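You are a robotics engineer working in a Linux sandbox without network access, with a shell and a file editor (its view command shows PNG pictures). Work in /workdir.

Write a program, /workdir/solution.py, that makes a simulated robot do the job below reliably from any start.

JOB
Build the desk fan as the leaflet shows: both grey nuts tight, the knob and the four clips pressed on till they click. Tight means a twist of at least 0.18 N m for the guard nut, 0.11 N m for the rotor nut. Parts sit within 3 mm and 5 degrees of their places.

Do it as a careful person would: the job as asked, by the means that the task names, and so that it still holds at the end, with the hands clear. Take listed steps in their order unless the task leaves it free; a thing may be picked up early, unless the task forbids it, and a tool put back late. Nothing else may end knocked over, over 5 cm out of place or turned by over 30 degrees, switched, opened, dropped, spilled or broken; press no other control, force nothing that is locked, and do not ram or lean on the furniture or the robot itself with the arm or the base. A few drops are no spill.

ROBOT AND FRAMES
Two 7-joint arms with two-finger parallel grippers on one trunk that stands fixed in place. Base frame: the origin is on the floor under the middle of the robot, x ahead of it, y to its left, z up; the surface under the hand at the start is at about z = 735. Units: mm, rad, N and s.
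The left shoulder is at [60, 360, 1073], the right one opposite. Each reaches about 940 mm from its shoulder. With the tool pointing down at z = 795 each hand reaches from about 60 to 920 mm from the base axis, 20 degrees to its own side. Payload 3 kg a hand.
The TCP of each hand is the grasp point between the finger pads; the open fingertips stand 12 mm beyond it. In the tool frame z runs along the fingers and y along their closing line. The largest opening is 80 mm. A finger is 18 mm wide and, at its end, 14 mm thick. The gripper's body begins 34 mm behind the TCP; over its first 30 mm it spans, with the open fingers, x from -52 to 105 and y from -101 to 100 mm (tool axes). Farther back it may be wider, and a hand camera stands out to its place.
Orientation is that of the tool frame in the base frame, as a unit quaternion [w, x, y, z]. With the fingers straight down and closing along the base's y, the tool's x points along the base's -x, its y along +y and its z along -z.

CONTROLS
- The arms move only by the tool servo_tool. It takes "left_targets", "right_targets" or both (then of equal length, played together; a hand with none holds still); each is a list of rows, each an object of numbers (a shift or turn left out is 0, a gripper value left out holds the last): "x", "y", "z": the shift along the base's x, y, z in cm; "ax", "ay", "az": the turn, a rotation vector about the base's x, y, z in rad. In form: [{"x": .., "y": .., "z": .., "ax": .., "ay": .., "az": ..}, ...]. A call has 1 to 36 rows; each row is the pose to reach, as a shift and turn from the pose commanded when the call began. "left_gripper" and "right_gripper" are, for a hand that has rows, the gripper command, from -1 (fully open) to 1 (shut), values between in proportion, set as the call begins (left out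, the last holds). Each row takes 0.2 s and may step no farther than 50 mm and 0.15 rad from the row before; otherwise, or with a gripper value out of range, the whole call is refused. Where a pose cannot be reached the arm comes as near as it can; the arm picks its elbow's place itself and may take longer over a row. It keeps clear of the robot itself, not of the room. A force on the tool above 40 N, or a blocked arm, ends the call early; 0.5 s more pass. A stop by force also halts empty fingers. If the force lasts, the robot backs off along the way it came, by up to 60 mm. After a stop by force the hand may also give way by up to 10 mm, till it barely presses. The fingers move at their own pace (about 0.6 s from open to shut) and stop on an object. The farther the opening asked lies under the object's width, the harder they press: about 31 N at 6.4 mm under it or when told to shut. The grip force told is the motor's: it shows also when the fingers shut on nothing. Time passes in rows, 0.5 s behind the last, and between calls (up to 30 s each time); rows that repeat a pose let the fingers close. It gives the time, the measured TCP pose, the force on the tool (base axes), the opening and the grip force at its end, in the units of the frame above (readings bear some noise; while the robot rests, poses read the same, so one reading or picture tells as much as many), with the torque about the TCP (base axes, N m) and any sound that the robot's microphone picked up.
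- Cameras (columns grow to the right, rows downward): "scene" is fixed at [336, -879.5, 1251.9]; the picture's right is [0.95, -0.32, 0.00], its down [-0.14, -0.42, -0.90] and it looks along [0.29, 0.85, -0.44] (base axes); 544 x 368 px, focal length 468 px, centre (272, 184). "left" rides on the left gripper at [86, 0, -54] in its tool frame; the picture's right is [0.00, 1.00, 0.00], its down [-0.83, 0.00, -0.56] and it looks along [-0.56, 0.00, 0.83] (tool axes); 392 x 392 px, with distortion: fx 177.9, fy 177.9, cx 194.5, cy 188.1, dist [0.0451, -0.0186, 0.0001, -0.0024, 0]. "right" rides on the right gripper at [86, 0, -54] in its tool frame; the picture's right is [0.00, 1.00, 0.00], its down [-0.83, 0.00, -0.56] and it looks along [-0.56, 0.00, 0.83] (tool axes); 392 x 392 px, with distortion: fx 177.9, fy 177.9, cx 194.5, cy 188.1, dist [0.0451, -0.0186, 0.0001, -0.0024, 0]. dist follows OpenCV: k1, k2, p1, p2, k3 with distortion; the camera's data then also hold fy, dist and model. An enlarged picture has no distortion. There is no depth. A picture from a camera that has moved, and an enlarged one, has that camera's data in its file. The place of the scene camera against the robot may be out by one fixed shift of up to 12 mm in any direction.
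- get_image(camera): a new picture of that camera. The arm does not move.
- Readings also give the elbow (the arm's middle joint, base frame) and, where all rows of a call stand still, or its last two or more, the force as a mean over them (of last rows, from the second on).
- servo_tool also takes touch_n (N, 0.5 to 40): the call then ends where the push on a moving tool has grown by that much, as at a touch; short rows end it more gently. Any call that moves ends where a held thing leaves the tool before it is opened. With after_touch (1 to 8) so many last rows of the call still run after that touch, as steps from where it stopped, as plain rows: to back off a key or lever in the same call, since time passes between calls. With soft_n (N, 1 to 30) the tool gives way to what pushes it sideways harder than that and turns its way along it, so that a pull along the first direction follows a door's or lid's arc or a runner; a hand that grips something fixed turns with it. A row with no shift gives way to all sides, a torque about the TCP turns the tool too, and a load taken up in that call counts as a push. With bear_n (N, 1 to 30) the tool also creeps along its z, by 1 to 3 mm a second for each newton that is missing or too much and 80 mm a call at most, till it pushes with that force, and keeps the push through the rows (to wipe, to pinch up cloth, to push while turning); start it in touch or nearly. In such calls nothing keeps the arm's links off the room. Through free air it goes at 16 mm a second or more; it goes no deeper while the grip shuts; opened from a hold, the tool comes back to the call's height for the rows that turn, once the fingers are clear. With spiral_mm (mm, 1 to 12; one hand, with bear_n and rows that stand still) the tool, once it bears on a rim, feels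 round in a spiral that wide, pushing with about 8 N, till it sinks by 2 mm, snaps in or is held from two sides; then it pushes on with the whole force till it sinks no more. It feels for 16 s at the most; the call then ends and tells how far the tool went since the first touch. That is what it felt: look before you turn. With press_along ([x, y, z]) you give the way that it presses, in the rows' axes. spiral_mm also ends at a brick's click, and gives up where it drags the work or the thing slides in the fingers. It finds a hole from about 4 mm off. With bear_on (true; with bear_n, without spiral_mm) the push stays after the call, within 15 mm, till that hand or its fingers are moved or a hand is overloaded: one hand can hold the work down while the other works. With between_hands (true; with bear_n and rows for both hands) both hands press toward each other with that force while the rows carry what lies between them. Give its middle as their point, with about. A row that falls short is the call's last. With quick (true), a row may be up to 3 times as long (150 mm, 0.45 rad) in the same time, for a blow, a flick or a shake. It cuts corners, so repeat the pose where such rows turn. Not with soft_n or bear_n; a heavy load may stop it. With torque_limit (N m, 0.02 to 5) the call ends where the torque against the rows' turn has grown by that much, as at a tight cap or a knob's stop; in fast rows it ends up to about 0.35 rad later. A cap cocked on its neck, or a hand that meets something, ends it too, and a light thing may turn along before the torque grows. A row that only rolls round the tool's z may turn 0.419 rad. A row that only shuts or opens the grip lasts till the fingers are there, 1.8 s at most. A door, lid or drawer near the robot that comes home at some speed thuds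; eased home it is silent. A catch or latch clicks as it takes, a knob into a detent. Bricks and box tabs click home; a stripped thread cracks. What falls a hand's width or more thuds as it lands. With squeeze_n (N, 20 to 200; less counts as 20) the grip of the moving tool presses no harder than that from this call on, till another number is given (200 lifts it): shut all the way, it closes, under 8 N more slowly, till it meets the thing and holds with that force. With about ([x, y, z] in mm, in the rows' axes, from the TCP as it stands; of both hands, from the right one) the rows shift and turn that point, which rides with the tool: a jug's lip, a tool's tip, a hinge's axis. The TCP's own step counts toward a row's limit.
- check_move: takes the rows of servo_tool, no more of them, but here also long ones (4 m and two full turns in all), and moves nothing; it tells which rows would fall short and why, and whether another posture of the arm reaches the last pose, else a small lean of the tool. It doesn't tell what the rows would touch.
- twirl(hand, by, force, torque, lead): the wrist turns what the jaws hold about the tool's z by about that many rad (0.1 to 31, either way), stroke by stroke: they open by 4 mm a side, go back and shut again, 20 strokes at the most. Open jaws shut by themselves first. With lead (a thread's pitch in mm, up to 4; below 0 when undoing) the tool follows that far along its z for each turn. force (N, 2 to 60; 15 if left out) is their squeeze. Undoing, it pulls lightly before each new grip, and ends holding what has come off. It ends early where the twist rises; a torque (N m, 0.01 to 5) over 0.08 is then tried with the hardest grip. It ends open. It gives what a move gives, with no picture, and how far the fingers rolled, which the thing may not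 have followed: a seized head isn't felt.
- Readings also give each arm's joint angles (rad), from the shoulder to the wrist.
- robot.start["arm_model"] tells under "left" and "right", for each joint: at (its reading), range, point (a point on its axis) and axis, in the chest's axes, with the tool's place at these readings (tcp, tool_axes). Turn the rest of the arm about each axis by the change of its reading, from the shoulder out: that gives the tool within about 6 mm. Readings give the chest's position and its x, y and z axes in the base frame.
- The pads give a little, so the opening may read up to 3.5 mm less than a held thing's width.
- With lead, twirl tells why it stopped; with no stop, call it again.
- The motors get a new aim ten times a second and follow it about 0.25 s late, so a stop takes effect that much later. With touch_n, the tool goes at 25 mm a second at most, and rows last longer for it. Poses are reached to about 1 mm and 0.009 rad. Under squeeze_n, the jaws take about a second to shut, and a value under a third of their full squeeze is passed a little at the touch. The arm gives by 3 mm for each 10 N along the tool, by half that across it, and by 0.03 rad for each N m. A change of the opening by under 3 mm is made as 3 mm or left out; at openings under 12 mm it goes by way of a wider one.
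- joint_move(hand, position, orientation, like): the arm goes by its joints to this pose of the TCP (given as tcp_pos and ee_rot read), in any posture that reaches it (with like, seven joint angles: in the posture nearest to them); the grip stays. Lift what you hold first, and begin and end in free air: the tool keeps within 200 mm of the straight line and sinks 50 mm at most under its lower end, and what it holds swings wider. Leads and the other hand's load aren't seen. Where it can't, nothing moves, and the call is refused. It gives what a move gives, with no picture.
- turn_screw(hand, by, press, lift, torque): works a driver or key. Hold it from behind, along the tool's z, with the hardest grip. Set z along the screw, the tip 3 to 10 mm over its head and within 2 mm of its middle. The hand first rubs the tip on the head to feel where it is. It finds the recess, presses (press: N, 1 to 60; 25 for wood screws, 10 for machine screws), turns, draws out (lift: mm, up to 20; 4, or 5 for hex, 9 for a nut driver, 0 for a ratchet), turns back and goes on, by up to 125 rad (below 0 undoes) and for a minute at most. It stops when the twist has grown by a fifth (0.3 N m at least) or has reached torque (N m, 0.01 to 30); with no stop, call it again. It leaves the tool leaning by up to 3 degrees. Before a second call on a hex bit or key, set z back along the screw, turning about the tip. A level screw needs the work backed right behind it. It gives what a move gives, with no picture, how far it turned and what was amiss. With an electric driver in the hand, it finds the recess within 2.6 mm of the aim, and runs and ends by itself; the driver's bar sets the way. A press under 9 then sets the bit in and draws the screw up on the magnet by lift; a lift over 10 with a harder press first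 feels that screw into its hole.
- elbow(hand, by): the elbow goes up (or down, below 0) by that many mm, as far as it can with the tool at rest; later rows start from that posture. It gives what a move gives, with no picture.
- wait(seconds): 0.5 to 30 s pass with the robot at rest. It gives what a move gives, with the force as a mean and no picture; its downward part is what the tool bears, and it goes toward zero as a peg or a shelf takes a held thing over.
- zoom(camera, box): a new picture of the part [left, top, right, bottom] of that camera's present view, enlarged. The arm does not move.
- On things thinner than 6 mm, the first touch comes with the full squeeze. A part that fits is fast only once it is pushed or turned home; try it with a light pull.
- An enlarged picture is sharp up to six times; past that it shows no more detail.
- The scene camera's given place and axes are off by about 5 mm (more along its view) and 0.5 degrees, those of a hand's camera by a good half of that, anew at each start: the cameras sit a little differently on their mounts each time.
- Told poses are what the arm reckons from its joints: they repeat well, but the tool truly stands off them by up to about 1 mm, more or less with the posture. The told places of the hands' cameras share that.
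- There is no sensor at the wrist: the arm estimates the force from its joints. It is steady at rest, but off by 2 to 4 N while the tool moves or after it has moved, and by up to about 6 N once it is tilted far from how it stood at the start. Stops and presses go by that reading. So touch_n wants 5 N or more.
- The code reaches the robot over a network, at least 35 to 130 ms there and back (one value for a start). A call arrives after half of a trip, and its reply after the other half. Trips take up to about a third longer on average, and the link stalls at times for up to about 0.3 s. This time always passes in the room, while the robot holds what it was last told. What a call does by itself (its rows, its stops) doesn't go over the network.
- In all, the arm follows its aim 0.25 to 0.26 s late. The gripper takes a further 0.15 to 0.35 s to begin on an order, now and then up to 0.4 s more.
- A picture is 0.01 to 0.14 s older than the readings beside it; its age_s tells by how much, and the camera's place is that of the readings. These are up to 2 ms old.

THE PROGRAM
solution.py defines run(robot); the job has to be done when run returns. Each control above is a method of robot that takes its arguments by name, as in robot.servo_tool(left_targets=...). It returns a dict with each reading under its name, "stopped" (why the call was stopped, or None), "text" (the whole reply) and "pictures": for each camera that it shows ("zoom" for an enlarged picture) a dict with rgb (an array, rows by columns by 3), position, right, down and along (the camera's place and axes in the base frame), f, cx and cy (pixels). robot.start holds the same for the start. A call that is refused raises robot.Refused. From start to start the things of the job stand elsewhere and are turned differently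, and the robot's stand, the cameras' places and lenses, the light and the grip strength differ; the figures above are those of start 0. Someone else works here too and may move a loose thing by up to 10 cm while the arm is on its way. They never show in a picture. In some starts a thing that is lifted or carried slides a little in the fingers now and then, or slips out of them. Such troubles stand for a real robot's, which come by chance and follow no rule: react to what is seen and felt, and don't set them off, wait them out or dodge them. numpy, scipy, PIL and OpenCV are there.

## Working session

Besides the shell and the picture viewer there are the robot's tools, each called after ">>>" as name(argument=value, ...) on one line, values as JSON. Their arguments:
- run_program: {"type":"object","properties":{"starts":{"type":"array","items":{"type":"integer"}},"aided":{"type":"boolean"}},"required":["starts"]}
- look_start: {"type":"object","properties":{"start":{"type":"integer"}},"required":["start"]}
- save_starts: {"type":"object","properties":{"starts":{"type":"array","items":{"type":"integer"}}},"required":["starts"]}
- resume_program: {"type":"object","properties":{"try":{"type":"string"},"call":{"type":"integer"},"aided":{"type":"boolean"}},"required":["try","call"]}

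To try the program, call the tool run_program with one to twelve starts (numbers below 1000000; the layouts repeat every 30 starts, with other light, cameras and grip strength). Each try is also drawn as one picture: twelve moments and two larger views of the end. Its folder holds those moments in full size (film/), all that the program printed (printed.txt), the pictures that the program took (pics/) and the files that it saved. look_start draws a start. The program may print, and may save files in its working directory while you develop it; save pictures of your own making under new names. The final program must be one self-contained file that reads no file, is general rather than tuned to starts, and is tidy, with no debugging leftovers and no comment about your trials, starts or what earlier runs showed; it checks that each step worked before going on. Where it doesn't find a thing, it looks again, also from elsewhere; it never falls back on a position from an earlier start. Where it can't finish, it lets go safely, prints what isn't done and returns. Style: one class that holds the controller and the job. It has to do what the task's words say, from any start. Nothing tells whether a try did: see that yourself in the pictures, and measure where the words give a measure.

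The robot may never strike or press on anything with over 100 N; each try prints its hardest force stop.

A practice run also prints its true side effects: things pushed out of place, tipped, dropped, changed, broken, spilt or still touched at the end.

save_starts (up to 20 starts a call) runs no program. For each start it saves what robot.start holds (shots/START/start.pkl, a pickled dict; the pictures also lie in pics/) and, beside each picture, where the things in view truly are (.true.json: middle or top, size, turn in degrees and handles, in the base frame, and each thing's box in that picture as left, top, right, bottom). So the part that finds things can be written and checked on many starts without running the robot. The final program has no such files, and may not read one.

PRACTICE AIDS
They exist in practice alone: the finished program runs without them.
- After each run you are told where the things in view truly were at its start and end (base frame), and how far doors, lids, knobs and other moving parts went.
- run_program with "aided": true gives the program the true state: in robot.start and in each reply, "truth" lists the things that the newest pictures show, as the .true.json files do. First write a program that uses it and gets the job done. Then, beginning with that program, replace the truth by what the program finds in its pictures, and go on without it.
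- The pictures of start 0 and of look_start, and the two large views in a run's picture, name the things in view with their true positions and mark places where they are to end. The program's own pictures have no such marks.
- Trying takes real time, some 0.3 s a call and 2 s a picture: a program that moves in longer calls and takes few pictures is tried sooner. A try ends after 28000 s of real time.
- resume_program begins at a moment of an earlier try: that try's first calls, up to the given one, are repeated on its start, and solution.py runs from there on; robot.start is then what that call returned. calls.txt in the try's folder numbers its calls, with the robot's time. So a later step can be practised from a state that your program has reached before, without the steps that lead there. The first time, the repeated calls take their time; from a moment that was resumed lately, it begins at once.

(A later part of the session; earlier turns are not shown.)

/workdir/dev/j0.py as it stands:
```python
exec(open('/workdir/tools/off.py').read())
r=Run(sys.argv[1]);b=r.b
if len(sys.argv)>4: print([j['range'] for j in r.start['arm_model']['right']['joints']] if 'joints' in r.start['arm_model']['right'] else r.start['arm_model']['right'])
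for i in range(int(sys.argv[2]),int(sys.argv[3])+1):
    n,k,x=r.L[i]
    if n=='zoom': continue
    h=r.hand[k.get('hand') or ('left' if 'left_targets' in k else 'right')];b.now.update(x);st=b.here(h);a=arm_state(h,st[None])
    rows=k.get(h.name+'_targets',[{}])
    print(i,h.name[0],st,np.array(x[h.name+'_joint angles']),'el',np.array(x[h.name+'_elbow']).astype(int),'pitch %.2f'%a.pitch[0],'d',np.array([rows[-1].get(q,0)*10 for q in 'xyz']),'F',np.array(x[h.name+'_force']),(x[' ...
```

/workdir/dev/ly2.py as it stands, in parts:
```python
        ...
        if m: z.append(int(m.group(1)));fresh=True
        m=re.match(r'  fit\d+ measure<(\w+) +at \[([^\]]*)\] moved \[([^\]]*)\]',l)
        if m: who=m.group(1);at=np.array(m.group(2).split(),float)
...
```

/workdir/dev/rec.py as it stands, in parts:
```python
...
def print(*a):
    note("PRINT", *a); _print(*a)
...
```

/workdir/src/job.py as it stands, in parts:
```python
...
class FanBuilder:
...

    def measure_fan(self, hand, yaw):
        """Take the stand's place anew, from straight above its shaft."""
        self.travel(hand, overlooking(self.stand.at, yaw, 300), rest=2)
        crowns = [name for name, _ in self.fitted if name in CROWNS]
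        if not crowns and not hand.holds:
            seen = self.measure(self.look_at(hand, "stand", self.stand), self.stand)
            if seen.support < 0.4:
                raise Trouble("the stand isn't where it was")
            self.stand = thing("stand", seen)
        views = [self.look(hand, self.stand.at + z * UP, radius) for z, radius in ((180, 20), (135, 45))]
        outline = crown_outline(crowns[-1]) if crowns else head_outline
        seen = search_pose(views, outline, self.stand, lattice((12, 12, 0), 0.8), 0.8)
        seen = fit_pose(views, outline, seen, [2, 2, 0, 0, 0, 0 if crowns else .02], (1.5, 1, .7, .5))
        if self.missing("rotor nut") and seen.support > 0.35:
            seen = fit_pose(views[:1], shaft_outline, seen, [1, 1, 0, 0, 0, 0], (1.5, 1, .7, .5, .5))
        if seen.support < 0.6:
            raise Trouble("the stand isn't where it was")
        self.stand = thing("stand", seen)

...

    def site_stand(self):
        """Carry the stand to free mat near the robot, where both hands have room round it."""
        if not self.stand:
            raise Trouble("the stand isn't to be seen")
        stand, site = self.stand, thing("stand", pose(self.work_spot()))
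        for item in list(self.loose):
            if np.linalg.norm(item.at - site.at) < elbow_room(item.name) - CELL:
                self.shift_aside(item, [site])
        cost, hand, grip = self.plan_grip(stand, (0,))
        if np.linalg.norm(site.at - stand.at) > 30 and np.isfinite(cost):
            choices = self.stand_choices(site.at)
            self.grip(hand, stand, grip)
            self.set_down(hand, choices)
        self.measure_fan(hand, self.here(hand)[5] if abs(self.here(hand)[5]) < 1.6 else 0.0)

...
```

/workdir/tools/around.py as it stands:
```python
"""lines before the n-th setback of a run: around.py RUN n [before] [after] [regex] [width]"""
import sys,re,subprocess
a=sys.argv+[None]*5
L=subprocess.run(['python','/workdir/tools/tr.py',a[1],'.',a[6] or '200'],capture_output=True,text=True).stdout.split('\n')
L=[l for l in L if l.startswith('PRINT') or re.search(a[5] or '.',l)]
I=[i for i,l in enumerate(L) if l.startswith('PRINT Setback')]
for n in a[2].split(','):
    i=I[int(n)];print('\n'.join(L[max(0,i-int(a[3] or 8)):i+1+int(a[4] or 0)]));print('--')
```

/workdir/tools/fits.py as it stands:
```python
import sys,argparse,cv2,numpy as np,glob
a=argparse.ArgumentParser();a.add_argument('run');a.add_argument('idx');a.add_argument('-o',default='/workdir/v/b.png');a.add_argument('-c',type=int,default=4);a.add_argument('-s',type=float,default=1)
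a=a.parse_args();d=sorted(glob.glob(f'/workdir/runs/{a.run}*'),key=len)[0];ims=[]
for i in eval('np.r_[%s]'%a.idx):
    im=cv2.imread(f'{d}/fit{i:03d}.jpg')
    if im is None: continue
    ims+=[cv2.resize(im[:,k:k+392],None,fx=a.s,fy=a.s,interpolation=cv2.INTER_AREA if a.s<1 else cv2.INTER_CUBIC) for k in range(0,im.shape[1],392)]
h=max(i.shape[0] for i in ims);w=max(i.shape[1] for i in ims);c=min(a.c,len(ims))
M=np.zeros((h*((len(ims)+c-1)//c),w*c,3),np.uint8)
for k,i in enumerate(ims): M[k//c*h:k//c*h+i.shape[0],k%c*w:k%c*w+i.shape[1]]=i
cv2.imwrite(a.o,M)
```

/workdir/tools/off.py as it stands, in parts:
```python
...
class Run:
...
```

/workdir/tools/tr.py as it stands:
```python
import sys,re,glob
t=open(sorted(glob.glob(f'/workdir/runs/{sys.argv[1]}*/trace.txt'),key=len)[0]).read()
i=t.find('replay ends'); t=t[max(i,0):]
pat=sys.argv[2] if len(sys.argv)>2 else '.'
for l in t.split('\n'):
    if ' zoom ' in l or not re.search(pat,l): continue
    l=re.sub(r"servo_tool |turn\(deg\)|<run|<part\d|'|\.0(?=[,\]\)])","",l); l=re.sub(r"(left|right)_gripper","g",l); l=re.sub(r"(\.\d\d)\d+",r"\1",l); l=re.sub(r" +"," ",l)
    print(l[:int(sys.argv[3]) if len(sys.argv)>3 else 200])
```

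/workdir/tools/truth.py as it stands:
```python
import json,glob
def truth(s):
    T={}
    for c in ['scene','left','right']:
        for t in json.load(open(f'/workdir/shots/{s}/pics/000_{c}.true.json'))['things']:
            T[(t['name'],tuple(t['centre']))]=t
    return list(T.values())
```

View /workdir/v/b.png

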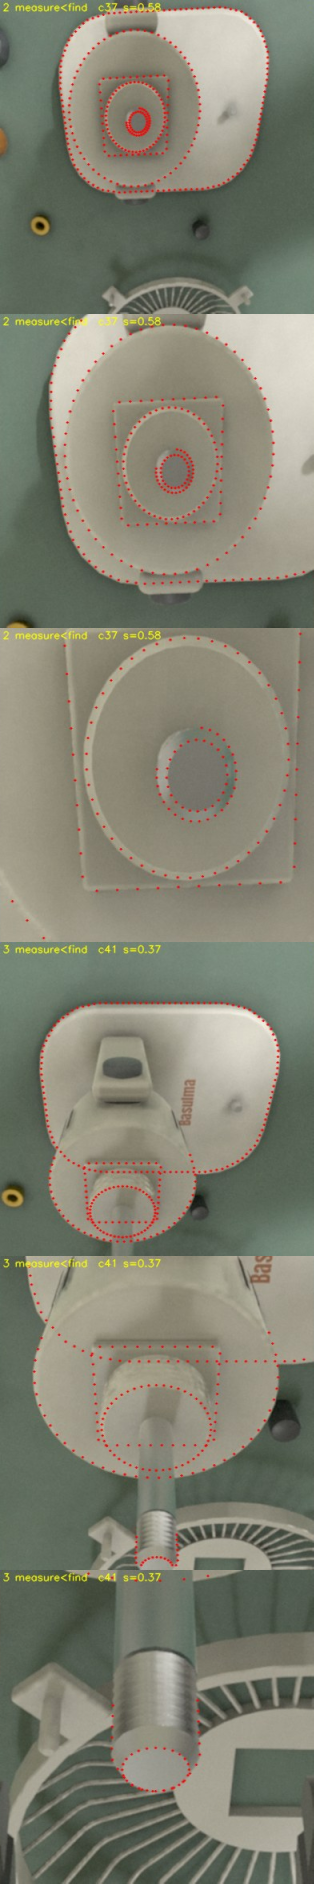

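```bash
cd /workdir && for r in runs/03[4-8]_*; do echo -n "$r: "; awk '/STEP site_stand/{f=1} /STEP fit/{f=0} f' $r/trace.txt | grep "fit[0-9]" | awk '{printf "%s=%s ", $2, $NF}' | sed 's/measure</</g; s/measure_fan/mf/g; s/site_stand/ss/g' | cut -c1-230; echo; done
```

```text
runs/034_start14: 
runs/034_start18: 
runs/034_start24: 
runs/034_start7: 
runs/035_start16: 
runs/035_start7: 
runs/036_start16: 
runs/036_start37: 
runs/036_start7: 
runs/037_start11: <find=0.59 <find=0.50 <find=0.55 <mf=0.68 mf<ss=0.81 mf<ss=0.98 

runs/037_start13: <find=0.69 <find=0.46 <find=0.57 <mf=0.63 mf<ss=0.68 mf<ss=0.95 

runs/037_start15: <find=0.54 <find=0.41 <find=0.51 <mf=0.71 mf<ss=0.76 mf<ss=0.98 

runs/037_start17: <find=0.60 <find=0.49 <find=0.54 <mf=0.62 mf<ss=0.69 mf<ss=1.00 

runs/037_start19: <find=0.68 <find=0.50 <find=0.49 <mf=0.67 mf<ss=0.81 mf<ss=0.96 

runs/037_start2: <find=0.57 <find=0.41 <find=0.49 <mf=0.58 mf<ss=0.71 mf<ss=0.95 

runs/037_start3: <find=0.59 <find=0.41 <find=0.49 <mf=0.63 mf<ss=0.70 mf<ss=1.00 

runs/037_start5: <find=0.62 <find=0.42 <find=0.50 <mf=0.58 mf<ss=0.67 mf<ss=0.94 

runs/037_start6: <find=0.70 <find=0.52 <find=0.62 <mf=0.72 mf<ss=0.72 mf<ss=0.98 

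runs/037_start8: <find=0.62 <find=0.42 <find=0.50 <mf=0.71 mf<ss=0.75 mf<ss=0.98 

runs/038_start14: <find=0.68 <find=0.51 <find=0.57 <mf=0.65 mf<ss=0.66 mf<ss=0.95 

runs/038_start16: <find=0.20 <find=0.62 <find=0.46 <find=0.52 <mf=0.70 mf<ss=0.74 mf<ss=1.00 

runs/038_start20: <find=0.59 <find=0.45 <find=0.53 <mf=0.71 mf<ss=0.72 mf<ss=0.98 

runs/038_start22: <find=0.71 <find=0.52 <find=0.57 <mf=0.70 mf<ss=0.73 mf<ss=0.95 

runs/038_start25: <find=0.55 <find=0.47 <find=0.48 <mf=0.51 mf<ss=0.59 mf<ss=0.96 

runs/038_start26: <find=0.63 <find=0.47 <find=0.57 <mf=0.64 mf<ss=0.67 mf<ss=0.89 

runs/038_start27: <find=0.58 <find=0.37 

runs/038_start28: <find=0.63 <find=0.45 <find=0.53 <mf=0.64 mf<ss=0.72 mf<ss=0.98 

runs/038_start29: <find=0.68 <find=0.49 <find=0.56 <mf=0.67 mf<ss=0.71 mf<ss=0.98 

runs/038_start7: <find=0.57 <find=0.40 <find=0.47 <mf=0.64 mf<ss=0.65 mf<ss=0.88 
```

```bash
cd /workdir && cat runs/038_start16/printed.txt; python tools/around.py 038_start16 0,1,2 10 6 . 230
```

```text
Setback at 52 s: the stand isn't where it was.
Setback at 173 s: the bowl sits badly in the fingers.
Setback at 520 s: the rotor nut slipped out of the fingers.
Setback at 595 s: the rotor nut isn't where it was.
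Setback at 671 s: the rotor nut isn't where it was.
Setback at 746 s: the rotor nut isn't where it was.
Setback at 821 s: the rotor nut isn't where it was.
Setback at 895 s: the rotor nut isn't where it was.
Not done: rotor nut, dome, clip 1, clip 2, clip 3, clip 4.
c21 t=24.4 l n=8 {g: -1.0} travel<survey_views<survey | [758.8, 200.3, 1060.5] F [-0.1, 1, -0.7] M [-0.06, 0.08, -0.14] w 80.0 0.1 | 
c24 t=28.5 l n=16 travel<park<travel | [379.5, 589.9, 1039.8] F [0.1, 0.2, -0.9] M [-0.18, 0.14, -0.11] w 80.0 0.1 | 
c25 t=31.6 r n=13 {g: -1.0} travel<survey_views<survey | [399.4, -199.5, 1060.2] F [1.6, 1, -1.4] M [-0.17, 0.15, 0.08] w 80.0 0.0 | 
c28 t=33.9 r n=8 {g: -1.0} travel<survey_views<survey | [580.4, -200.6, 1060.3] F [0.1, -0.3, -1.5] M [-0.06, 0.18, 0.06] w 80.0 0.1 | 
c31 t=36.2 r n=8 {g: -1.0} travel<survey_views<survey | [760.2, -199.8, 1059.8] F [0.6, -0.3, -1.2] M [-0.07, 0.13, 0.08] w 80.0 0.2 | 
SURVEY [(stand, 600, 140), (bowl, 587, 355), (dome, 545, -70), (rotor, 852, 382), (guard nut, 722, -75), (knob, 490, 157), (spacer, 765, 37), (rotor nut, 710, -155), (clip, 777, 192), (clip, 775, 142), (clip, 770, -147), (clip, 88
==== STEP site_stand t 36.2
c34 t=47.5 r n=16 travel<park<travel | [381.4, -589.6, 1039.9] F [1.7, 1.3, -0.6] M [-0.2, 0.26, 0.03] w 80.0 0.0 | 
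c35 t=52.5 l n=19 {g: 0.37} travel<find<grip | [576.2, 57.5, 980.9] F [0.4, 1, -0.1] M [-0.2, 0.25, -0.05] w 24.8 0.0 | 
 fit002 measure<find at [598.51 139.71 734.85] moved [ 0.51 -0.29 -0.15] [ 0. -0. -1.48] support 0.20
PRINT Setback at 52 s: the stand isnt where it was.
c39 t=54.7 l n=4 {g: -0.02} let_go<<module><_run_code | [576.3, 57.7, 981] F [0.3, 0.9, -0.1] M [-0.19, 0.24, -0.06] w 40.7 0.2 | 
c40 t=56.1 l n=4 lift<let_go<<module> | [576.4, 57.6, 1021.4] F [1.6, 1.2, -0.6] M [-0.17, 0.22, 0.01] w 40.7 0.0 | 
c41 t=60.4 l n=17 {g: -1.0} travel<survey_views<survey | [400, 199.7, 1059.8] F [0.6, -0.5, -0.7] M [0.01, 0.22, -0.04] w 79.8 0.0 | 
c44 t=62.6 l n=8 {g: -1.0} travel<survey_views<survey | [580.4, 200.1, 1059.7] F [0.6, 0.1, 0.9] M [-0.24, 0.16, -0.07] w 79.8 0.1 | 
c47 t=64.9 l n=8 {g: -1.0} travel<survey_views<survey | [759.7, 199.7, 1060.3] F [0.9, 0.5, -0.9] M [-0.33, 0.2, -0.04] w 79.8 0.0 | 
c50 t=68.8 l n=16 travel<park<travel | [379.5, 589.9, 1039.4] F [0.9, -0.2, 0] M [-0.1, 0.16, -0.09] w 79.8 0.1 | 
--
 HELD bowl [ -0.09 -82.33 39.05] model [ 0.43 -81.84 37.8 ] tilt 0.9
c118 t=167.0 l n=10 bring_near<put_on<fit | [561.4, 329.2, 935.4] F [0.4, 0.6, -2] M [-0.09, 0.13, 0] w 1.9 23.3 | 
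c119 t=170.6 l n=15 travel<measure_fan<measure_post | [431.5, -60.4, 980] F [0, 1.8, -1] M [-0.06, 0.11, -0.06] w 1.7 23.2 | 
 TRUE bowl guard [ 373 -119 960] yaw 146 tilt 3 rel [ 0.01 -82.88 19.69]
 fit022 measure_fan<measure_post at [370.47 0.48 735. ] moved [0.06 0.12 0. ] [-0. -0. -0.19] support 0.75
 fit023 measure_fan<measure_post at [370.44 0.45 735. ] moved [-0.03 -0.02 -0. ] [ 0. -0. -0.] support 0.96
c122 t=172.8 l n=7 travel<offer<put_on | [429.2, 59, 972.4] F [1.4, -0.3, -0.9] M [0.09, 0.09, -0.03] w 1.7 23.3 | 
 TRUE bowl guard [370 0 954] yaw 146 tilt 2 rel [ -0.2 -83.2 20.07]
 fit024 see_held<see_held bowl at [369.32 1.3 934.03] moved [-1.14 0.61 -0.85] [ 0.49 -0.61 -0.54] support 0.19
 HELD bowl [ 1.14 -82.7 39.89] model [ -0.09 -82.33 39.05] tilt 0.8
PRINT Setback at 173 s: the bowl sits badly in the fingers.
c125 t=174.3 l n=4 lift<let_go<<module> | [429.1, 58.9, 1002.5] F [0.6, -0.1, -1.6] M [-0.07, 0.15, -0.1] w 1.7 22.6 | 
c126 t=178.2 l n=16 travel<set_down<let_go | [689.5, 245.9, 790.2] F [1.3, 0.8, -0.1] M [-0.17, 0.04, -0.17] w 1.7 22.5 | 
c127 t=180.4 l n=8 {touch_n: 7} set_down<let_go<<module> | [689.8, 246.6, 772.1] F [2.6, 0.7, 3.6] M [-0.03, 0.29, 0.07] w 1.7 22.9 | 
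c128 t=183.0 l n=4 {g: 0.4} release<set_down<let_go | [689.6, 246.4, 772.6] F [1.3, 0.3, 0.5] M [-0.01, 0.24, 0.04] w 23.7 0.0 | 
c129 t=184.1 l n=3 lift<release<set_down | [688.9, 245.7, 821.1] F [0.7, -0.4, -1.1] M [-0.12, 0.35, 0.03] w 23.7 0.0 | 
c130 t=187.7 l n=13 {g: -1.0} travel<survey_views<survey | [400, 200.4, 1059.7] F [0.4, 1.5, -1.4] M [-0.38, 0.05, -0.29] w 79.8 0.0 | 
--
c307 t=512.1 r n=10 {touch_n: 12} grip<take<put_on | [710.4, -156.5, 749.8] F [2.2, 0.4, 0.1] M [-0.14, 0.25, 0.17] w 44.9 0.1 | 
c308 t=514.4 r n=6 {g: 1.0} grip<take<put_on | [710.4, -156.5, 749.9] F [2.2, 0.3, 0.1] M [-0.09, 0.24, 0.22] w 27.3 23.0 | 
 fit084 see_held<see_held rotor nut at [ 710.4 -158.06 735.17] moved [-0.24 -1.11 -0.01] [-0.62 -0.16 -0. ] support 0.90
 HELD rotor nut [ 1.39 0.01 14.8 ] model [ 0.26 0. 14.8 ] tilt 0.6
c310 t=515.6 r n=3 lift<grip<take | [710.7, -156.6, 775.1] F [0.2, 0.2, -1.7] M [-0.23, -0.08, 0.02] w 27.3 22.8 | 
 TRUE rotor nut [ 711 -157 768] yaw 102 tilt 0 rel [ 0.36 -0.4 7.1 ]
 fit085 see_held<see_held rotor nut at [ 710.59 -158.91 760.27] moved [-0.36 -1.85 -0.01] [-2.01 -0.26 -0. ] support 0.72
 HELD rotor nut [ 2.14 -0.01 14.8 ] model [ 0.26 0. 14.8 ] tilt 2.0
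c312 t=518.8 r n=12 bring_near<put_on<fit | [557.1, -85.8, 934.9] F [0.6, 0.4, 0] M [-0.14, -0.01, -0.08] w 27.3 23.0 | 
c313 t=520.1 r n=11 travel<measure_fan<measure_post | [489.3, -17.5, 953.2] F [1.3, 0.3, -1] M [-0.19, 0.16, 0.03] w 0.0 16.9 | STOP stopped in row 4 (right hand): the held thing left the tool; the commanded pose is now the measur
PRINT Setback at 520 s: the rotor nut slipped out of the fingers.
c314 t=521.9 r n=4 {g: 0.6} let_go<<module><_run_code | [489.3, -17.2, 953.2] F [0.3, 0, -0.4] M [-0.21, -0.02, 0] w 16.0 0.1 | heard: thud
c315 t=523.2 r n=4 lift<let_go<<module> | [489, -17.3, 992.9] F [1.3, -0.3, -0.7] M [-0.09, 0.11, 0.08] w 16.0 0.0 | 
c316 t=527.1 r n=17 travel<park<travel | [380.3, -590.3, 1040.6] F [1.1, 0.8, -0.1] M [-0.26, 0.26, 0.03] w 16.0 0.1 | 
c317 t=530.7 l n=13 {g: -1.0} travel<survey_views<survey | [399.6, 200.1, 1059.9] F [-0.1, 0.9, -2.1] M [-0.12, 0.22, -0.09] w 79.8 0.0 | 
 TRUE rotor nut [-204 112 60] yaw -168 tilt 90
c320 t=532.8 elbow l n=0 {by: 200} raise_elbow<travel<survey_views | [400, 200.3, 1059.7] F [-0.6, 0.7, -0.6] M [-0.13, 0.16, -0.04] w 79.8 0.0 | left hand out of reach, approached as far as the arm can: row 1
--
```

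```bash
cd /workdir && python tools/fits.py 038_start16 2,21,24 -c 4 -s 1
```

```text
(no output)
```

View /workdir/v/b.png

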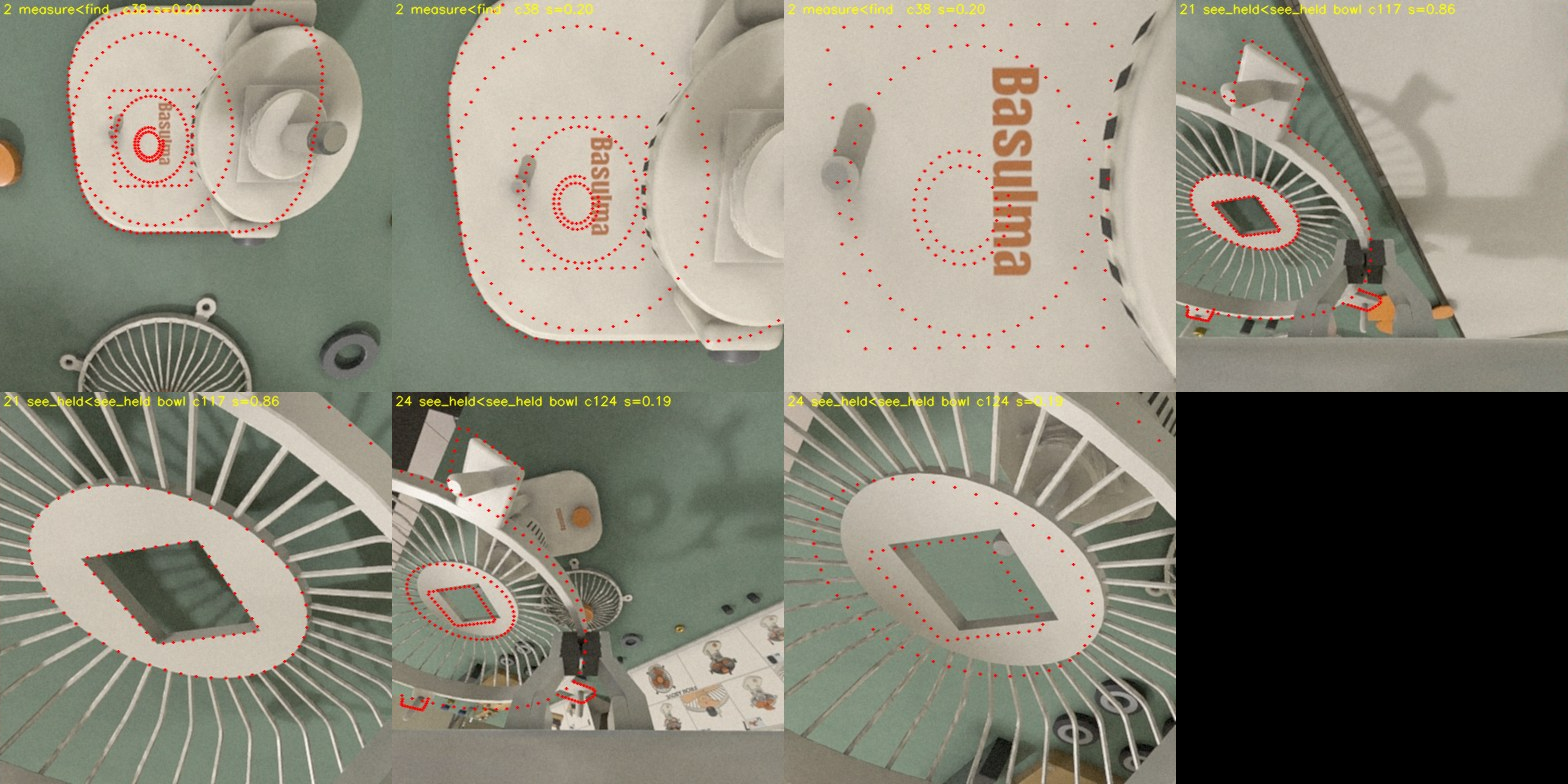

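```bash
cd /workdir && cat > dev/tr0.py <<'E'
exec(open('/workdir/tools/off.py').read())
r=Run(sys.argv[1]);b=r.b
for i in range(int(sys.argv[3]),int(sys.argv[4])+1):
    n,k,x=r.L[i];b.now.update(x)
    for t in x.get('truth') or []:
        if sys.argv[2] in t['name']: print(i,n,x.get('t'),t['name'],t['centre'],t['yaw'],t['tilt'],{a:v for a,v in t.items() if a not in('name','centre','yaw','tilt','box','size')} if len(sys.argv)>5 else '')
E
python dev/tr0.py 038_start16 bowl 114 132
```

```text
114 servo_tool 163.2 bowl guard [587.0, 354.0, 760.0] 166.0 0 
115 servo_tool 164.3 bowl guard [588.0, 354.0, 783.0] 166.0 1 
116 zoom None bowl guard [588.0, 355.0, 783.0] 166.0 1 
117 zoom None bowl guard [588.0, 354.0, 783.0] 166.0 1 
118 servo_tool 167.0 bowl guard [526.0, 254.0, 921.0] 166.0 1 
119 servo_tool 170.6 bowl guard [373.0, -119.0, 960.0] 146.0 3 
120 zoom None bowl guard [373.0, -119.0, 960.0] 146.0 3 
121 zoom None bowl guard [373.0, -119.0, 960.0] 146.0 3 
122 servo_tool 172.8 bowl guard [370.0, 0.0, 954.0] 146.0 2 
123 zoom None bowl guard [370.0, 0.0, 954.0] 146.0 2 
124 zoom None bowl guard [370.0, 0.0, 954.0] 146.0 2 
125 servo_tool 174.3 bowl guard [370.0, 0.0, 984.0] 146.0 2 
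126 servo_tool 178.2 bowl guard [620.0, 200.0, 772.0] 135.0 2 
127 servo_tool 180.4 bowl guard [620.0, 200.0, 762.0] 135.0 4 
128 servo_tool 183.0 bowl guard [619.0, 199.0, 760.0] 135.0 0 
129 servo_tool 184.1 bowl guard [619.0, 199.0, 760.0] 135.0 0 
130 servo_tool 187.7 bowl guard [619.0, 199.0, 760.0] 135.0 0 
131 zoom None bowl guard [619.0, 199.0, 760.0] 135.0 0 
132 zoom None bowl guard [619.0, 199.0, 760.0] 135.0 0 
```

```bash
cd /workdir && cat runs/038_start7/printed.txt runs/038_start14/printed.txt; python tools/around.py 038_start14 0 14 3 . 230 | tail -22
```

```text
Setback at 96 s: the knob slipped out of the fingers.
Setback at 189 s: the fingers met something beside the knob.
Setback at 284 s: the fingers met something beside the knob.
Setback at 493 s: the knob isn't down on its seat.
Setback at 615 s: the bowl sits badly in the fingers.
Setback at 619 s: the bowl slipped out of the fingers.
The fan is built.
Setback at 862 s: the peg isn't where it was.
The fan is built.
 fit129 measure<find at [620.67 199.6 735.9 ] moved [0.04 0.23 0.9 ] [ 0. -0. 0.] support 1.00
 fit130 measure<find at [620.68 199.51 735.81] moved [0.05 0.13 0.81] [-0. 0. 0.] support 0.97
c481 t=851.7 l n=10 {touch_n: 12} grip<take<put_on | [620.8, 199.6, 752.5] F [-1, 1.1, -0.5] M [-0.18, -0.02, 0.05] w 33.1 0.1 | 
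c482 t=854.0 l n=6 {g: 1.0} grip<take<put_on | [620.8, 199.6, 752.8] F [-1.1, 1.1, 0] M [-0.18, -0.02, 0.06] w 15.1 34.9 | 
 fit131 see_held<see_held clip at [620.77 199.34 735.3 ] moved [ 0.02 -0.15 -0. ] [ 0.87 -0.39 -0. ] support 0.99
 HELD clip [-0.21 0.07 17.5 ] model [-0.08 0. 17.5 ] tilt 1.0
c484 t=855.3 l n=3 lift<grip<take | [620.6, 199.7, 777.2] F [-1.2, 1.8, -1.9] M [-0.21, -0.09, -0.28] w 15.1 34.9 | 
 TRUE guard clip [621 199 769] yaw 126 tilt 0 rel [-0.47 0.63 8.2 ]
 fit132 see_held<see_held clip at [620.36 199.47 759.91] moved [-0.04 -0.22 0. ] [ 0.77 -0.27 -0. ] support 0.97
 HELD clip [-0.3 0.04 17.5 ] model [-0.08 0. 17.5 ] tilt 0.8
c486 t=858.0 l n=9 bring_near<put_on<fit | [559.9, 139.1, 935.1] F [-1.1, 1.7, -3] M [-0.21, -0.09, -0.08] w 15.1 35.3 | 
c487 t=861.5 l n=14 travel<measure_post<put_on | [374.7, -180, 985.3] F [-1.4, 1.3, -1.1] M [-0.12, -0.02, -0.16] w 15.1 34.8 | 
 TRUE guard clip [ 375 -180 977] yaw 135 tilt 0 rel [0.05 0.29 8.3 ]
 fit133 measure_post<put_on clip at [402.17 -92.04 899. ] moved [-0.01 -0.25 -0. ] [-0. 0. 0.] support 0.12
PRINT Setback at 862 s: the peg isnt where it was.
c489 t=863.1 l n=4 lift<let_go<<module> | [374.5, -180, 1015.1] F [-1.5, 0.6, -3] M [-0.17, 0, -0.33] w 15.1 34.7 | 
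c490 t=867.9 l n=20 travel<set_down<let_go | [619.9, 200.2, 770.2] F [-0.2, 2.5, -0.6] M [-0.42, 0.05, -0.13] w 14.8 34.9 | 
c491 t=870.4 l n=8 {touch_n: 7} set_down<let_go<<module> | [620.6, 199, 752.8] F [-2.9, 2.4, 0.1] M [-0.38, -0.19, -0.04] w 14.8 35.1 | STOP stopped in row 8 (left hand): touch | 
--
```

```bash
cd /workdir && grep -n "measure_post<put_on clip" runs/038_start14/trace.txt | cut -c1-170; grep -n "TRUE fan stand\|TRUE bowl\|TRUE domed" runs/038_start14/trace.txt | tail -8 | cut -c1-150; python tools/fits.py 038_start14 133 -c 4 -s 1; python tools/around.py 038_start7 0,1,2,3 12 0 "^c.*(grip|set_down|press|lower|release)|TRUE|SEEN|HEIGHT|LOWERED|fit" 200
```

```text
589:  fit098 measure_post<put_on clip at [515.38 -25.67 899.  ] moved [ 0.01  0.33 -0.  ] turn(deg) [ 0.  0. -0.] support 0.74
590:  fit099 measure_post<put_on clip at [515.8  -25.94 899.  ] moved [-0.08 -0.02  0.  ] turn(deg) [ 0. -0.  0.] support 1.00
637:  fit108 measure_post<put_on clip at [443.33  94.96 899.  ] moved [-0.25 -0.24 -0.  ] turn(deg) [0. 0. 0.] support 0.73
638:  fit109 measure_post<put_on clip at [443.75  94.67 899.  ] moved [-0.08 -0.04  0.  ] turn(deg) [ 0. -0.  0.] support 1.00
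686:  fit118 measure_post<put_on clip at [323.83  23.52 899.  ] moved [-0.05  0.12 -0.  ] turn(deg) [0. 0. 0.] support 0.78
687:  fit119 measure_post<put_on clip at [324.41  23.24 899.  ] moved [ 0.08 -0.03  0.  ] turn(deg) [ 0.  0. -0.] support 1.00
770:  fit133 measure_post<put_on clip at [402.17 -92.04 899.  ] moved [-0.01 -0.25 -0.  ] turn(deg) [-0.  0.  0.] support 0.12
821:  fit139 measure_post<put_on clip at [426.96 -97.56 899.  ] moved [-0.13 -0.33  0.  ] turn(deg) [-0.  0.  0.] support 0.71
822:  fit140 measure_post<put_on clip at [427.39 -97.33 899.  ] moved [-0.06 -0.02  0.  ] turn(deg) [ 0. -0.  0.] support 1.00
859:  fit145 measure_post<put_on clip at [426.79 -97.75 899.  ] moved [-0.29 -0.02  0.  ] turn(deg) [-0.  0. -0.] support 0.73
860:  fit146 measure_post<put_on clip at [427.26 -97.3  899.  ] moved [-0.03 -0.05  0.  ] turn(deg) [ 0. -0.  0.] support 1.00
263:    TRUE bowl guard [421  -2 885] yaw -59 tilt 0
527:    TRUE domed guard [ 538 -258  784] yaw -80 tilt 0 rel [-0.33 -0.64 26.1 ]
537:    TRUE domed guard [420  -1 967] yaw -59 tilt 1 rel [-0.16 -0.15 25.7 ]
546:    TRUE domed guard [421  -2 948] yaw -59 tilt 0 rel [ 0.29 -1.17 25.4 ]
560:    TRUE domed guard [420  -1 917] yaw -59 tilt 0
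739:    TRUE fan stand [426 -14 826] yaw 58 tilt 0
740:    TRUE bowl guard [405  -1 885] yaw -32 tilt 0
743:    TRUE domed guard [405  -2 917] yaw -32 tilt 0
 fit008 measure<measure_small at [ 566.35 -115.14 734.8 ] moved [-0.15 -0.14 -0.2 ] [ 0. -0. 0.] support 0.99
c59 t=85.3 r n=7 travel<find<grip | [568, -114.6, 789.5] F [0.3, 1.1, 0.9] M [-0.36, 0.03, -0.11] w 44.8 0.0 | 
 fit009 measure<find at [ 565.87 -114.97 734.21] moved [-0.48 0.17 -0.79] [-0. 0. -0.] support 0.99
 fit010 measure<find at [ 566.15 -114.98 734.38] moved [-0.19 0.16 -0.62] [ 0. -0. -0.] support 0.97
c61 t=88.0 r n=10 {touch_n: 12} grip<take<put_on | [567.9, -114.2, 750.6] F [1.3, 1.1, 1.1] M [-0.36, 0.08, 0.16] w 44.8 0.1 | 
c62 t=90.2 r n=6 {g: 1.0} grip<take<put_on | [568, -114, 751] F [-0.6, 0.6, 1.4] M [-0.31, -0.21, 0.12] w 26.9 39.0 | 
 fit011 see_held<see_held knob at [ 567.04 -114.41 734.86] moved [ 0.84 0.33 -0. ] [ 0.3 -0.64 0. ] support 0.89
c64 t=91.5 r n=3 lift<grip<take | [568.3, -114.5, 775.4] F [1, -0.2, -0.4] M [-0.25, 0.14, 0.08] w 26.9 39.1 | 
 TRUE speed knob [ 566 -115 767] yaw 54 tilt 1 rel [ 0.12 -0.43 8.71]
 fit012 see_held<see_held knob at [ 567.47 -115.15 759.31] moved [ 0.88 0.08 -0. ] [-0.47 -0.86 -0. ] support 0.89
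 TRUE speed knob [472 -49 801] yaw -13 tilt 0 rel [ 0.33 -0.3 7.91]
 fit013 measure_post<put_on knob at [416.18 5.12 735. ] moved [ 0.28 -0.1 -0. ] [ 0. -0. 0.] support 0.93
PRINT Setback at 96 s: the knob slipped out of the fingers.
--
 TRUE speed knob [ 566 -115 767] yaw 54 tilt 1 rel [ 0.12 -0.43 8.71]
 fit012 see_held<see_held knob at [ 567.47 -115.15 759.31] moved [ 0.88 0.08 -0. ] [-0.47 -0.86 -0. ] support 0.89
 TRUE speed knob [472 -49 801] yaw -13 tilt 0 rel [ 0.33 -0.3 7.91]
 fit013 measure_post<put_on knob at [416.18 5.12 735. ] moved [ 0.28 -0.1 -0. ] [ 0. -0. 0.] support 0.93
PRINT Setback at 96 s: the knob slipped out of the fingers.
 TRUE speed knob [ 476 -103 743] yaw 33 tilt 0
c119 t=185.1 r n=24 {g: -0.12} travel<find<grip | [481.7, -106, 851.2] F [1.9, -1.7, 0.3] M [0.11, 0.21, -0.01] w 45.0 0.0 | 
 fit014 measure<measure_small at [ 476.29 -103.62 734.41] moved [-0.71 0.38 -0.59] [-0. -0. -0.] support 0.98
c121 t=187.2 r n=7 travel<find<grip | [478, -104.4, 788] F [0.8, 0.3, 0.7] M [-0.16, -0.07, 0] w 45.0 0.0 | 
 fit015 measure<find at [ 476.33 -103.46 734.31] moved [ 0.04 0.17 -0.69] [ 0. 0. -0.] support 0.99
 fit016 measure<find at [ 476.2 -103.49 734.25] moved [-0.09 0.13 -0.75] [ 0. 0. -0.] support 0.98
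c123 t=189.3 r n=10 {touch_n: 12} grip<take<put_on | [478, -103.9, 767.2] F [1, -0.6, 1.2] M [-0.2, 0.03, 0.01] w 44.9 0.0 | STOP stopped in row 7 (right hand): touch | 
PRINT Setback at 189 s: the fingers met something beside the knob.
--
c121 t=187.2 r n=7 travel<find<grip | [478, -104.4, 788] F [0.8, 0.3, 0.7] M [-0.16, -0.07, 0] w 45.0 0.0 | 
 fit015 measure<find at [ 476.33 -103.46 734.31] moved [ 0.04 0.17 -0.69] [ 0. 0. -0.] support 0.99
 fit016 measure<find at [ 476.2 -103.49 734.25] moved [-0.09 0.13 -0.75] [ 0. 0. -0.] support 0.98
c123 t=189.3 r n=10 {touch_n: 12} grip<take<put_on | [478, -103.9, 767.2] F [1, -0.6, 1.2] M [-0.2, 0.03, 0.01] w 44.9 0.0 | STOP stopped in row 7 (right hand): touch | 
PRINT Setback at 189 s: the fingers met something beside the knob.
 TRUE fan stand [434 -10 826] yaw 47 tilt 0
c176 t=280.1 r n=24 {g: -0.12} travel<find<grip | [482, -105.7, 851.6] F [1.3, -1.1, -1] M [-0.03, 0.07, -0.04] w 45.0 0.0 | 
 fit017 measure<measure_small at [ 476.33 -103.27 734.23] moved [-0.67 0.73 -0.77] [ 0. -0. -0.] support 0.99
c178 t=282.2 r n=7 travel<find<grip | [477.5, -104.2, 788.5] F [1.1, -0.4, 0.2] M [-0.1, 0.07, 0] w 45.0 0.0 | 
 fit018 measure<find at [ 476.2 -103.44 734.11] moved [-0.13 -0.17 -0.89] [ 0. 0. -0.] support 0.99
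 fit019 measure<find at [ 476.18 -103.26 734.06] moved [-0.15 0.01 -0.94] [ 0. 0. -0.] support 0.98
c180 t=284.4 r n=10 {touch_n: 12} grip<take<put_on | [478.3, -104, 766.3] F [0.3, -0.9, 2.1] M [-0.17, 0.07, -0.04] w 44.9 0.0 | STOP stopped in row 7 (right hand): touch | 
PRINT Setback at 284 s: the fingers met something beside the knob.
--
 LOWERED knob True [-0.33 0.88 21.3 ]
c336 t=484.1 r n=4 {g: -0.12} release<put_on<fit | [475.8, -43.7, 771.4] F [0.9, -0.4, -0.7] M [0.04, 0.13, 0.22] w 44.9 0.0 | 
c337 t=485.2 r n=3 lift<release<put_on | [475.8, -44.1, 821.6] F [-0.4, -0.7, -1.1] M [-0.1, -0.14, -0.03] w 44.9 0.1 | 
 TRUE speed knob [475 -43 764] yaw 94 tilt 0
 fit048 height_on_fan<height_on_fan knob at [476.32 -46.17 758.93] moved [-0.7 -0.43 0.43] [-0. -0. 0.] support 0.57
 HEIGHT knob 3.93
c339 t=487.6 r n=8 {g: 1.0} travel<press<fit | [474.5, -44.1, 808] F [1, 0.3, 0.2] M [-0.12, 0.27, 0.07] w 0.0 29.3 | 
c340 t=490.1 r n=11 {touch_n: 7} press<fit<<module> | [474.9, -43.5, 786.8] F [-1, -0.2, 0.4] M [-0.12, -0.17, 0.05] w 0.0 29.6 | STOP stopped in row 10 (right hand): touch | 
c341 t=491.9 r n=6 {bear_n: 20, press_along: [0, 0, -1]} press<fit<<module> | [475, -43.7, 785.2] F [-4.7, -5.5, 20.7] M [-0.23, -0.02, 0.05] w 0.0 29.2 | heard: snap
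c342 t=492.9 r n=2 lift<press<fit | [474.3, -43.5, 817.5] F [0, 0.3, 0.1] M [-0.18, 0.12, -0.06] w 0.0 29.5 | 
 fit049 height_on_fan<height_on_fan knob at [476.96 -45.8 758.03] moved [-0.06 -0.06 0.03] [0. 0. 0.] support 0.59
 HEIGHT knob 3.03
PRINT Setback at 493 s: the knob isnt down on its seat.
--
```

View /workdir/v/b.png

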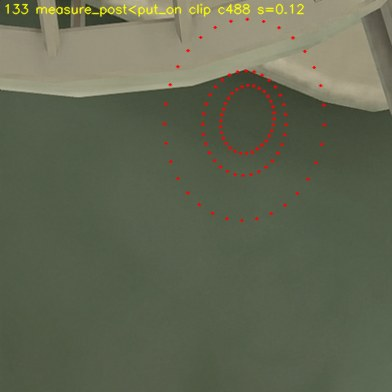

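```bash
cd /workdir && sed -n 705,745p runs/038_start14/trace.txt | cut -c1-220; python dev/tr0.py 038_start14 "fan stand" 440 470 | awk '{print $1,$2,$3,$6,$7,$8,$9}' | uniq -f3; python dev/j0.py 038_start14 440 470
```

```text
c456 t=806.0 servo_tool r n=7 {'right_gripper': 1.0} travel<press<fit | [325.1, 23.1, 952.5] F [-1.6, -1.1, 1.8] M [0.15, -0.12, 0.07] w 0.0 27.2  | 
c457 t=808.8 servo_tool r n=12 {'touch_n': 7} press<fit<<module> | [325.1, 24.0, 930.7] F [-1.2, -0.5, 2.2] M [0.14, -0.03, 0.04] w 0.0 27.3 | STOP stopped in row 11 (right hand): touch | 
c458 t=810.7 servo_tool r n=6 {'bear_n': 20, 'press_along': [0, 0, -1]} press<fit<<module> | [324.9, 24.5, 930.2] F [-4.8, -2.7, 20.1] M [0.08, 0.04, 0.03] w 0.0 27.1  | 
c459 t=812.5 servo_tool r n=6 {'bear_n': 26, 'press_along': [0, 0, -1]} press<fit<<module> | [324.3, 24.7, 928.9] F [-6.6, -4.0, 24.9] M [0.15, 0.05, -0.01] w 0.0 27.3  | heard: snap
c460 t=813.5 servo_tool r n=2  lift<press<fit | [323.9, 23.2, 958.5] F [-1.0, -0.4, 0.8] M [0.13, 0.03, 0.08] w 0.0 27.5  | 
c461 zoom right height_on_fan<height_on_fan<fit
  fit122 height_on_fan<height_on_fan clip at [324.24  23.54 899.54] moved [-0.17  0.29  0.54] turn(deg) [-0.  0.  0.] support 0.97
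  HEIGHT clip 0.5444296355988172
==== STEP fit clip 3 t 813.5
c462 t=818.7 servo_tool r n=18  travel<park<travel | [380.5, -589.7, 1039.4] F [-1.5, -0.5, 1.5] M [0.09, -0.04, 0.01] w 0.0 27.0  | 
c463 t=823.9 servo_tool l n=21 {'left_gripper': 0.17500000000000004} travel<find<grip | [717.9, 126.8, 898.9] F [-0.4, 2.5, -2.7] M [-0.41, 0.1, -0.17] w 33.1 0.1  | 
c464 t=826.0 servo_tool l n=7 {'left_gripper': 0.17500000000000004} travel<find<grip | [784.9, 34.2, 871.2] F [-1.4, 1.3, -1.7] M [-0.19, -0.03, -0.06] w 33.1 0.1  | 
c465 zoom left find<grip<shift_aside
  fit123 measure<measure_small  at [846.1   22.36 735.47] moved [ 0.1  -0.14  0.47] turn(deg) [-0. -0. -0.] support 0.94
c466 t=828.6 servo_tool l n=9  travel<find<grip | [842.5, 23.2, 790.4] F [-2.1, 2.1, -1.4] M [-0.37, -0.21, 0.0] w 33.1 0.1  | 
c467 zoom left find<grip<shift_aside
  fit124 measure<find  at [845.74  22.36 734.8 ] moved [-0.36  0.   -0.2 ] turn(deg) [-0. -0.  0.] support 0.99
  fit125 measure<find  at [846.12  22.33 735.81] moved [ 0.02 -0.03  0.81] turn(deg) [-0. -0.  0.] support 0.97
c468 t=831.4 servo_tool l n=10 {'touch_n': 12} grip<shift_aside<take | [841.8, 23.5, 752.5] F [-1.9, 2.6, -0.9] M [-0.22, -0.11, -0.08] w 33.1 0.0  | 
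c469 t=833.6 servo_tool l n=6 {'left_gripper': 1.0} grip<shift_aside<take | [841.9, 23.5, 752.6] F [-1.8, 2.6, -0.8] M [-0.22, -0.11, -0.08] w 15.1 35.3  | 
c470 zoom left see_held<see_held<grip
  fit126 see_held<see_held clip at [846.09  22.64 735.27] moved [-0.12  0.05  0.  ] turn(deg) [ 0.04 -1.15 -0.  ] support 0.97
  HELD clip [-6.32 -0.02 16.89] model [-6.22  0.   16.96] tilt 1.1
c471 t=835.1 servo_tool l n=3  lift<grip<shift_aside | [842.4, 23.1, 777.0] F [-1.8, 1.9, -1.3] M [-0.2, -0.2, -0.24] w 15.1 35.3  | 
c472 zoom left see_held<see_held<check_hold
    TRUE guard clip [846  22 769] yaw 104 tilt 0 rel [-1.44  0.41  8.71]
  fit127 see_held<see_held clip at [846.46  22.64 759.68] moved [-0.11  0.03  0.  ] turn(deg) [-0.05 -1.14 -0.  ] support 0.95
  HELD clip [-6.31 -0.01 16.89] model [-6.22  0.   16.96] tilt 1.1
c473 t=838.2 servo_tool l n=11  travel<set_down<shift_aside | [614.8, 200.7, 771.1] F [-2.3, 1.1, -1.1] M [-0.08, -0.29, -0.18] w 15.1 35.1  | the left forearm leant on something, up to 11 N
c474 t=840.4 servo_tool l n=8 {'touch_n': 7} set_down<shift_aside<take | [617.0, 198.9, 752.4] F [-2.6, 2.2, 3.4] M [-0.27, 0.02, 0.03] w 15.1 35.1  | the left forearm leant on something, up to 15 N
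c475 t=842.2 servo_tool l n=4 {'left_gripper': 0.17500000000000004} release<set_down<shift_aside | [616.5, 198.6, 750.6] F [-1.5, 0.3, -0.9] M [-0.07, -0.08, 0.01] w 33.1 0.0  | the left forearm leant on something, up to
c476 t=843.5 servo_tool l n=3  lift<release<set_down | [615.5, 197.9, 800.0] F [-1.4, 1.6, -1.1] M [-0.07, -0.1, -0.33] w 33.1 0.0  | the left forearm leant on something, up to 6 N
c477 t=846.9 servo_tool l n=13 {'left_gripper': 0.17500000000000004} travel<find<grip | [596.9, 143.4, 811.4] F [-1.6, 2.2, -3.5] M [-0.19, 0.01, -0.01] w 33.1 0.1  | the left forearm leant on something, up to 6 N
c478 zoom left find<grip<take
    TRUE fan stand [426 -14 826] yaw 58 tilt 0
    TRUE bowl guard [405  -1 885] yaw -32 tilt 0
    TRUE shaft spacer [405  -2 880] yaw -87 tilt 0
    TRUE fan rotor [404  -6 896] yaw -52 tilt 0
    TRUE domed guard [405  -2 917] yaw -32 tilt 0
    TRUE speed knob [471 -42 763] yaw -176 tilt 0
    TRUE guard nut [405  -1 870] yaw 179 tilt 0
440 servo_tool 779.5 [433.0, -23.0, 826.0] 31.0
458 servo_tool 810.7 [433.0, -22.0, 826.0] 31.0
460 servo_tool 813.5 [433.0, -23.0, 826.0] 31.0
440 r [ 801.1  -277.9   751.9     0.      0.      2.36] [ 0.1   1.07  0.02  1.23 -0.02  0.84 -2.24] el [ 374 -328 1153] pitch 0.85 d [  0.19   0.39 -38.8 ] F [-1.3 -2.   2. ] 
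441 r [ 801.1  -278.    752.1     0.      0.      2.36] [ 0.1   1.07  0.02  1.23 -0.02  0.84 -2.24] el [ 374 -328 1153] pitch 0.85 d [0. 0. 0.] F [-1.1 -2.   2.2] 
443 r [ 800.5  -277.8   777.2     0.      0.      2.36] [ 0.09  1.01  0.02  1.26 -0.03  0.87 -2.23] el [ 370 -328 1171] pitch 0.87 d [ 0.  0. 25.] F [-2.  -1.5  1.2] 
445 r [ 580.4  -117.7   934.3     0.      0.      2.36] [ 0.34  0.26  0.1   2.11 -0.04  0.78 -1.9 ] el [ 206 -299 1358] pitch 0.78 d [-220.25  160.23  157.8 ] F [-1.6 -1.2 -0.3] 
446 r [407.4    2.7  985.9   -0.     0.01  -0.25] [ 0.64 -0.02  0.17  2.33  0.01  0.84  1.04] el [ 111 -305 1391] pitch 0.84 d [-173.1  120.2   50.7] F [-1.3 -1.2  1.2] 
448 r [323.7   23.8  950.6   -0.    -0.01  -0.25] [ 0.71 -0.06  0.26  2.49  0.01  0.71  1.21] el [  91 -305 1393] pitch 0.72 d [-83.61  20.7  -35.  ] F [-2.  -1.   2.1] 
450 r [323.8   23.5  930.4   -0.    -0.01  -0.25] [ 0.71 -0.02  0.26  2.5  -0.01  0.66  1.22] el [ 101 -295 1390] pitch 0.66 d [  0.09  -0.4  -20.7 ] F [-3.4 -1.2  1.4] 
451 r [323.7   23.4  929.5    0.01   0.    -0.25] [ 0.7  -0.02  0.26  2.51  0.01  0.65  1.2 ] el [ 101 -295 1390] pitch 0.65 d [-0.01 -0.1  -1.  ] F [-2.8 -0.8  1.2] 
452 r [324.    23.6  917.5   -0.     0.    -0.25] [ 0.7   0.01  0.26  2.51 -0.01  0.62  1.22] el [ 109 -289 1388] pitch 0.63 d [  0.09  -0.   -15.1 ] F [-1.6 -0.9  2.3] stopped in row 11 
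453 r [324.1   23.6  917.5   -0.     0.    -0.25] [ 0.7   0.01  0.26  2.51 -0.01  0.62  1.22] el [ 109 -289 1388] pitch 0.63 d [0. 0. 0.] F [-1.5 -0.8  1.8] 
454 r [323.5   22.9  967.5   -0.     0.    -0.25] [ 0.7  -0.1   0.27  2.47  0.04  0.76  1.19] el [  83 -312 1395] pitch 0.77 d [ 0.  0. 50.] F [-1.2 -0.9  1.6] 
456 r [325.1   23.1  952.5   -0.     0.    -0.24] [ 0.7  -0.07  0.27  2.48  0.03  0.72  1.19] el [  91 -305 1393] pitch 0.72 d [  0.91   0.34 -15.  ] F [-1.6 -1.1  1.8] 
457 r [325.1   24.   930.7   -0.     0.    -0.25] [ 0.7  -0.02  0.27  2.49  0.01  0.66  1.21] el [ 103 -295 1389] pitch 0.67 d [ -0.69   0.14 -30.  ] F [-1.2 -0.5  2.2] stopped in row 11 
458 r [324.9   24.5  930.2    0.    -0.    -0.25] [ 0.7  -0.01  0.27  2.5   0.01  0.66  1.21] el [ 103 -295 1389] pitch 0.66 d [0. 0. 0.] F [-4.8 -2.7 20.1] 
459 r [324.3   24.7  928.9    0.    -0.    -0.25] [ 0.7  -0.01  0.27  2.5   0.01  0.65  1.21] el [ 104 -293 1390] pitch 0.65 d [0. 0. 0.] F [-6.6 -4.  24.9] 
460 r [323.9   23.2  958.5   -0.     0.    -0.25] [ 0.69 -0.08  0.27  2.48  0.03  0.74  1.19] el [  86 -307 1393] pitch 0.74 d [ 0.  0. 40.] F [-1.  -0.4  0.8] 
462 r [ 380.5  -589.7  1039.4     0.01   -0.     -0.01] [ 0.13 -0.57 -0.72  2.58 -0.42  1.05 -0.28] el [ -51 -429 1372] pitch 0.98 d [  56.1 -613.2   81.5] F [-1.5 -0.5  1.5] 
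463 l [717.9  126.8  898.9    0.     0.    -2.78] [ 0.42  0.65 -0.09  1.58  0.07  0.92 -2.48] el [ 297  262 1275] pitch 0.92 d [ 337.64 -462.58 -141.5 ] F [-0.4  2.5 -2.7] 
464 l [784.9   34.2  871.2    0.     0.    -3.34] [ 0.41  1.11  0.04  0.83 -0.03  1.2  -2.9 ] el [ 352  231 1141] pitch 1.20 d [ 67.27 -92.4  -27.9 ] F [-1.4  1.3 -1.7] 
466 l [842.5   23.2  790.4   -0.13  -0.59  -3.34] [ 0.47  1.2  -0.11  1.11 -0.16  0.25 -2.73] el [ 353  219 1110] pitch 0.27 d [ 57.34 -11.07 -80.7 ] F [-2.1  2.1 -1.4] 
468 l [841.8   23.5  752.5   -0.11  -0.59  -3.34] [ 0.5   1.31 -0.15  1.02 -0.12  0.24 -2.73] el [ 352  216 1076] pitch 0.27 d [ -0.24  -0.1  -38.4 ] F [-1.9  2.6 -0.9] 
469 l [841.9   23.5  752.6   -0.11  -0.59  -3.34] [ 0.5   1.31 -0.15  1.02 -0.12  0.24 -2.73] el [ 352  216 1076] pitch 0.27 d [0. 0. 0.] F [-1.8  2.6 -0.8] 
```

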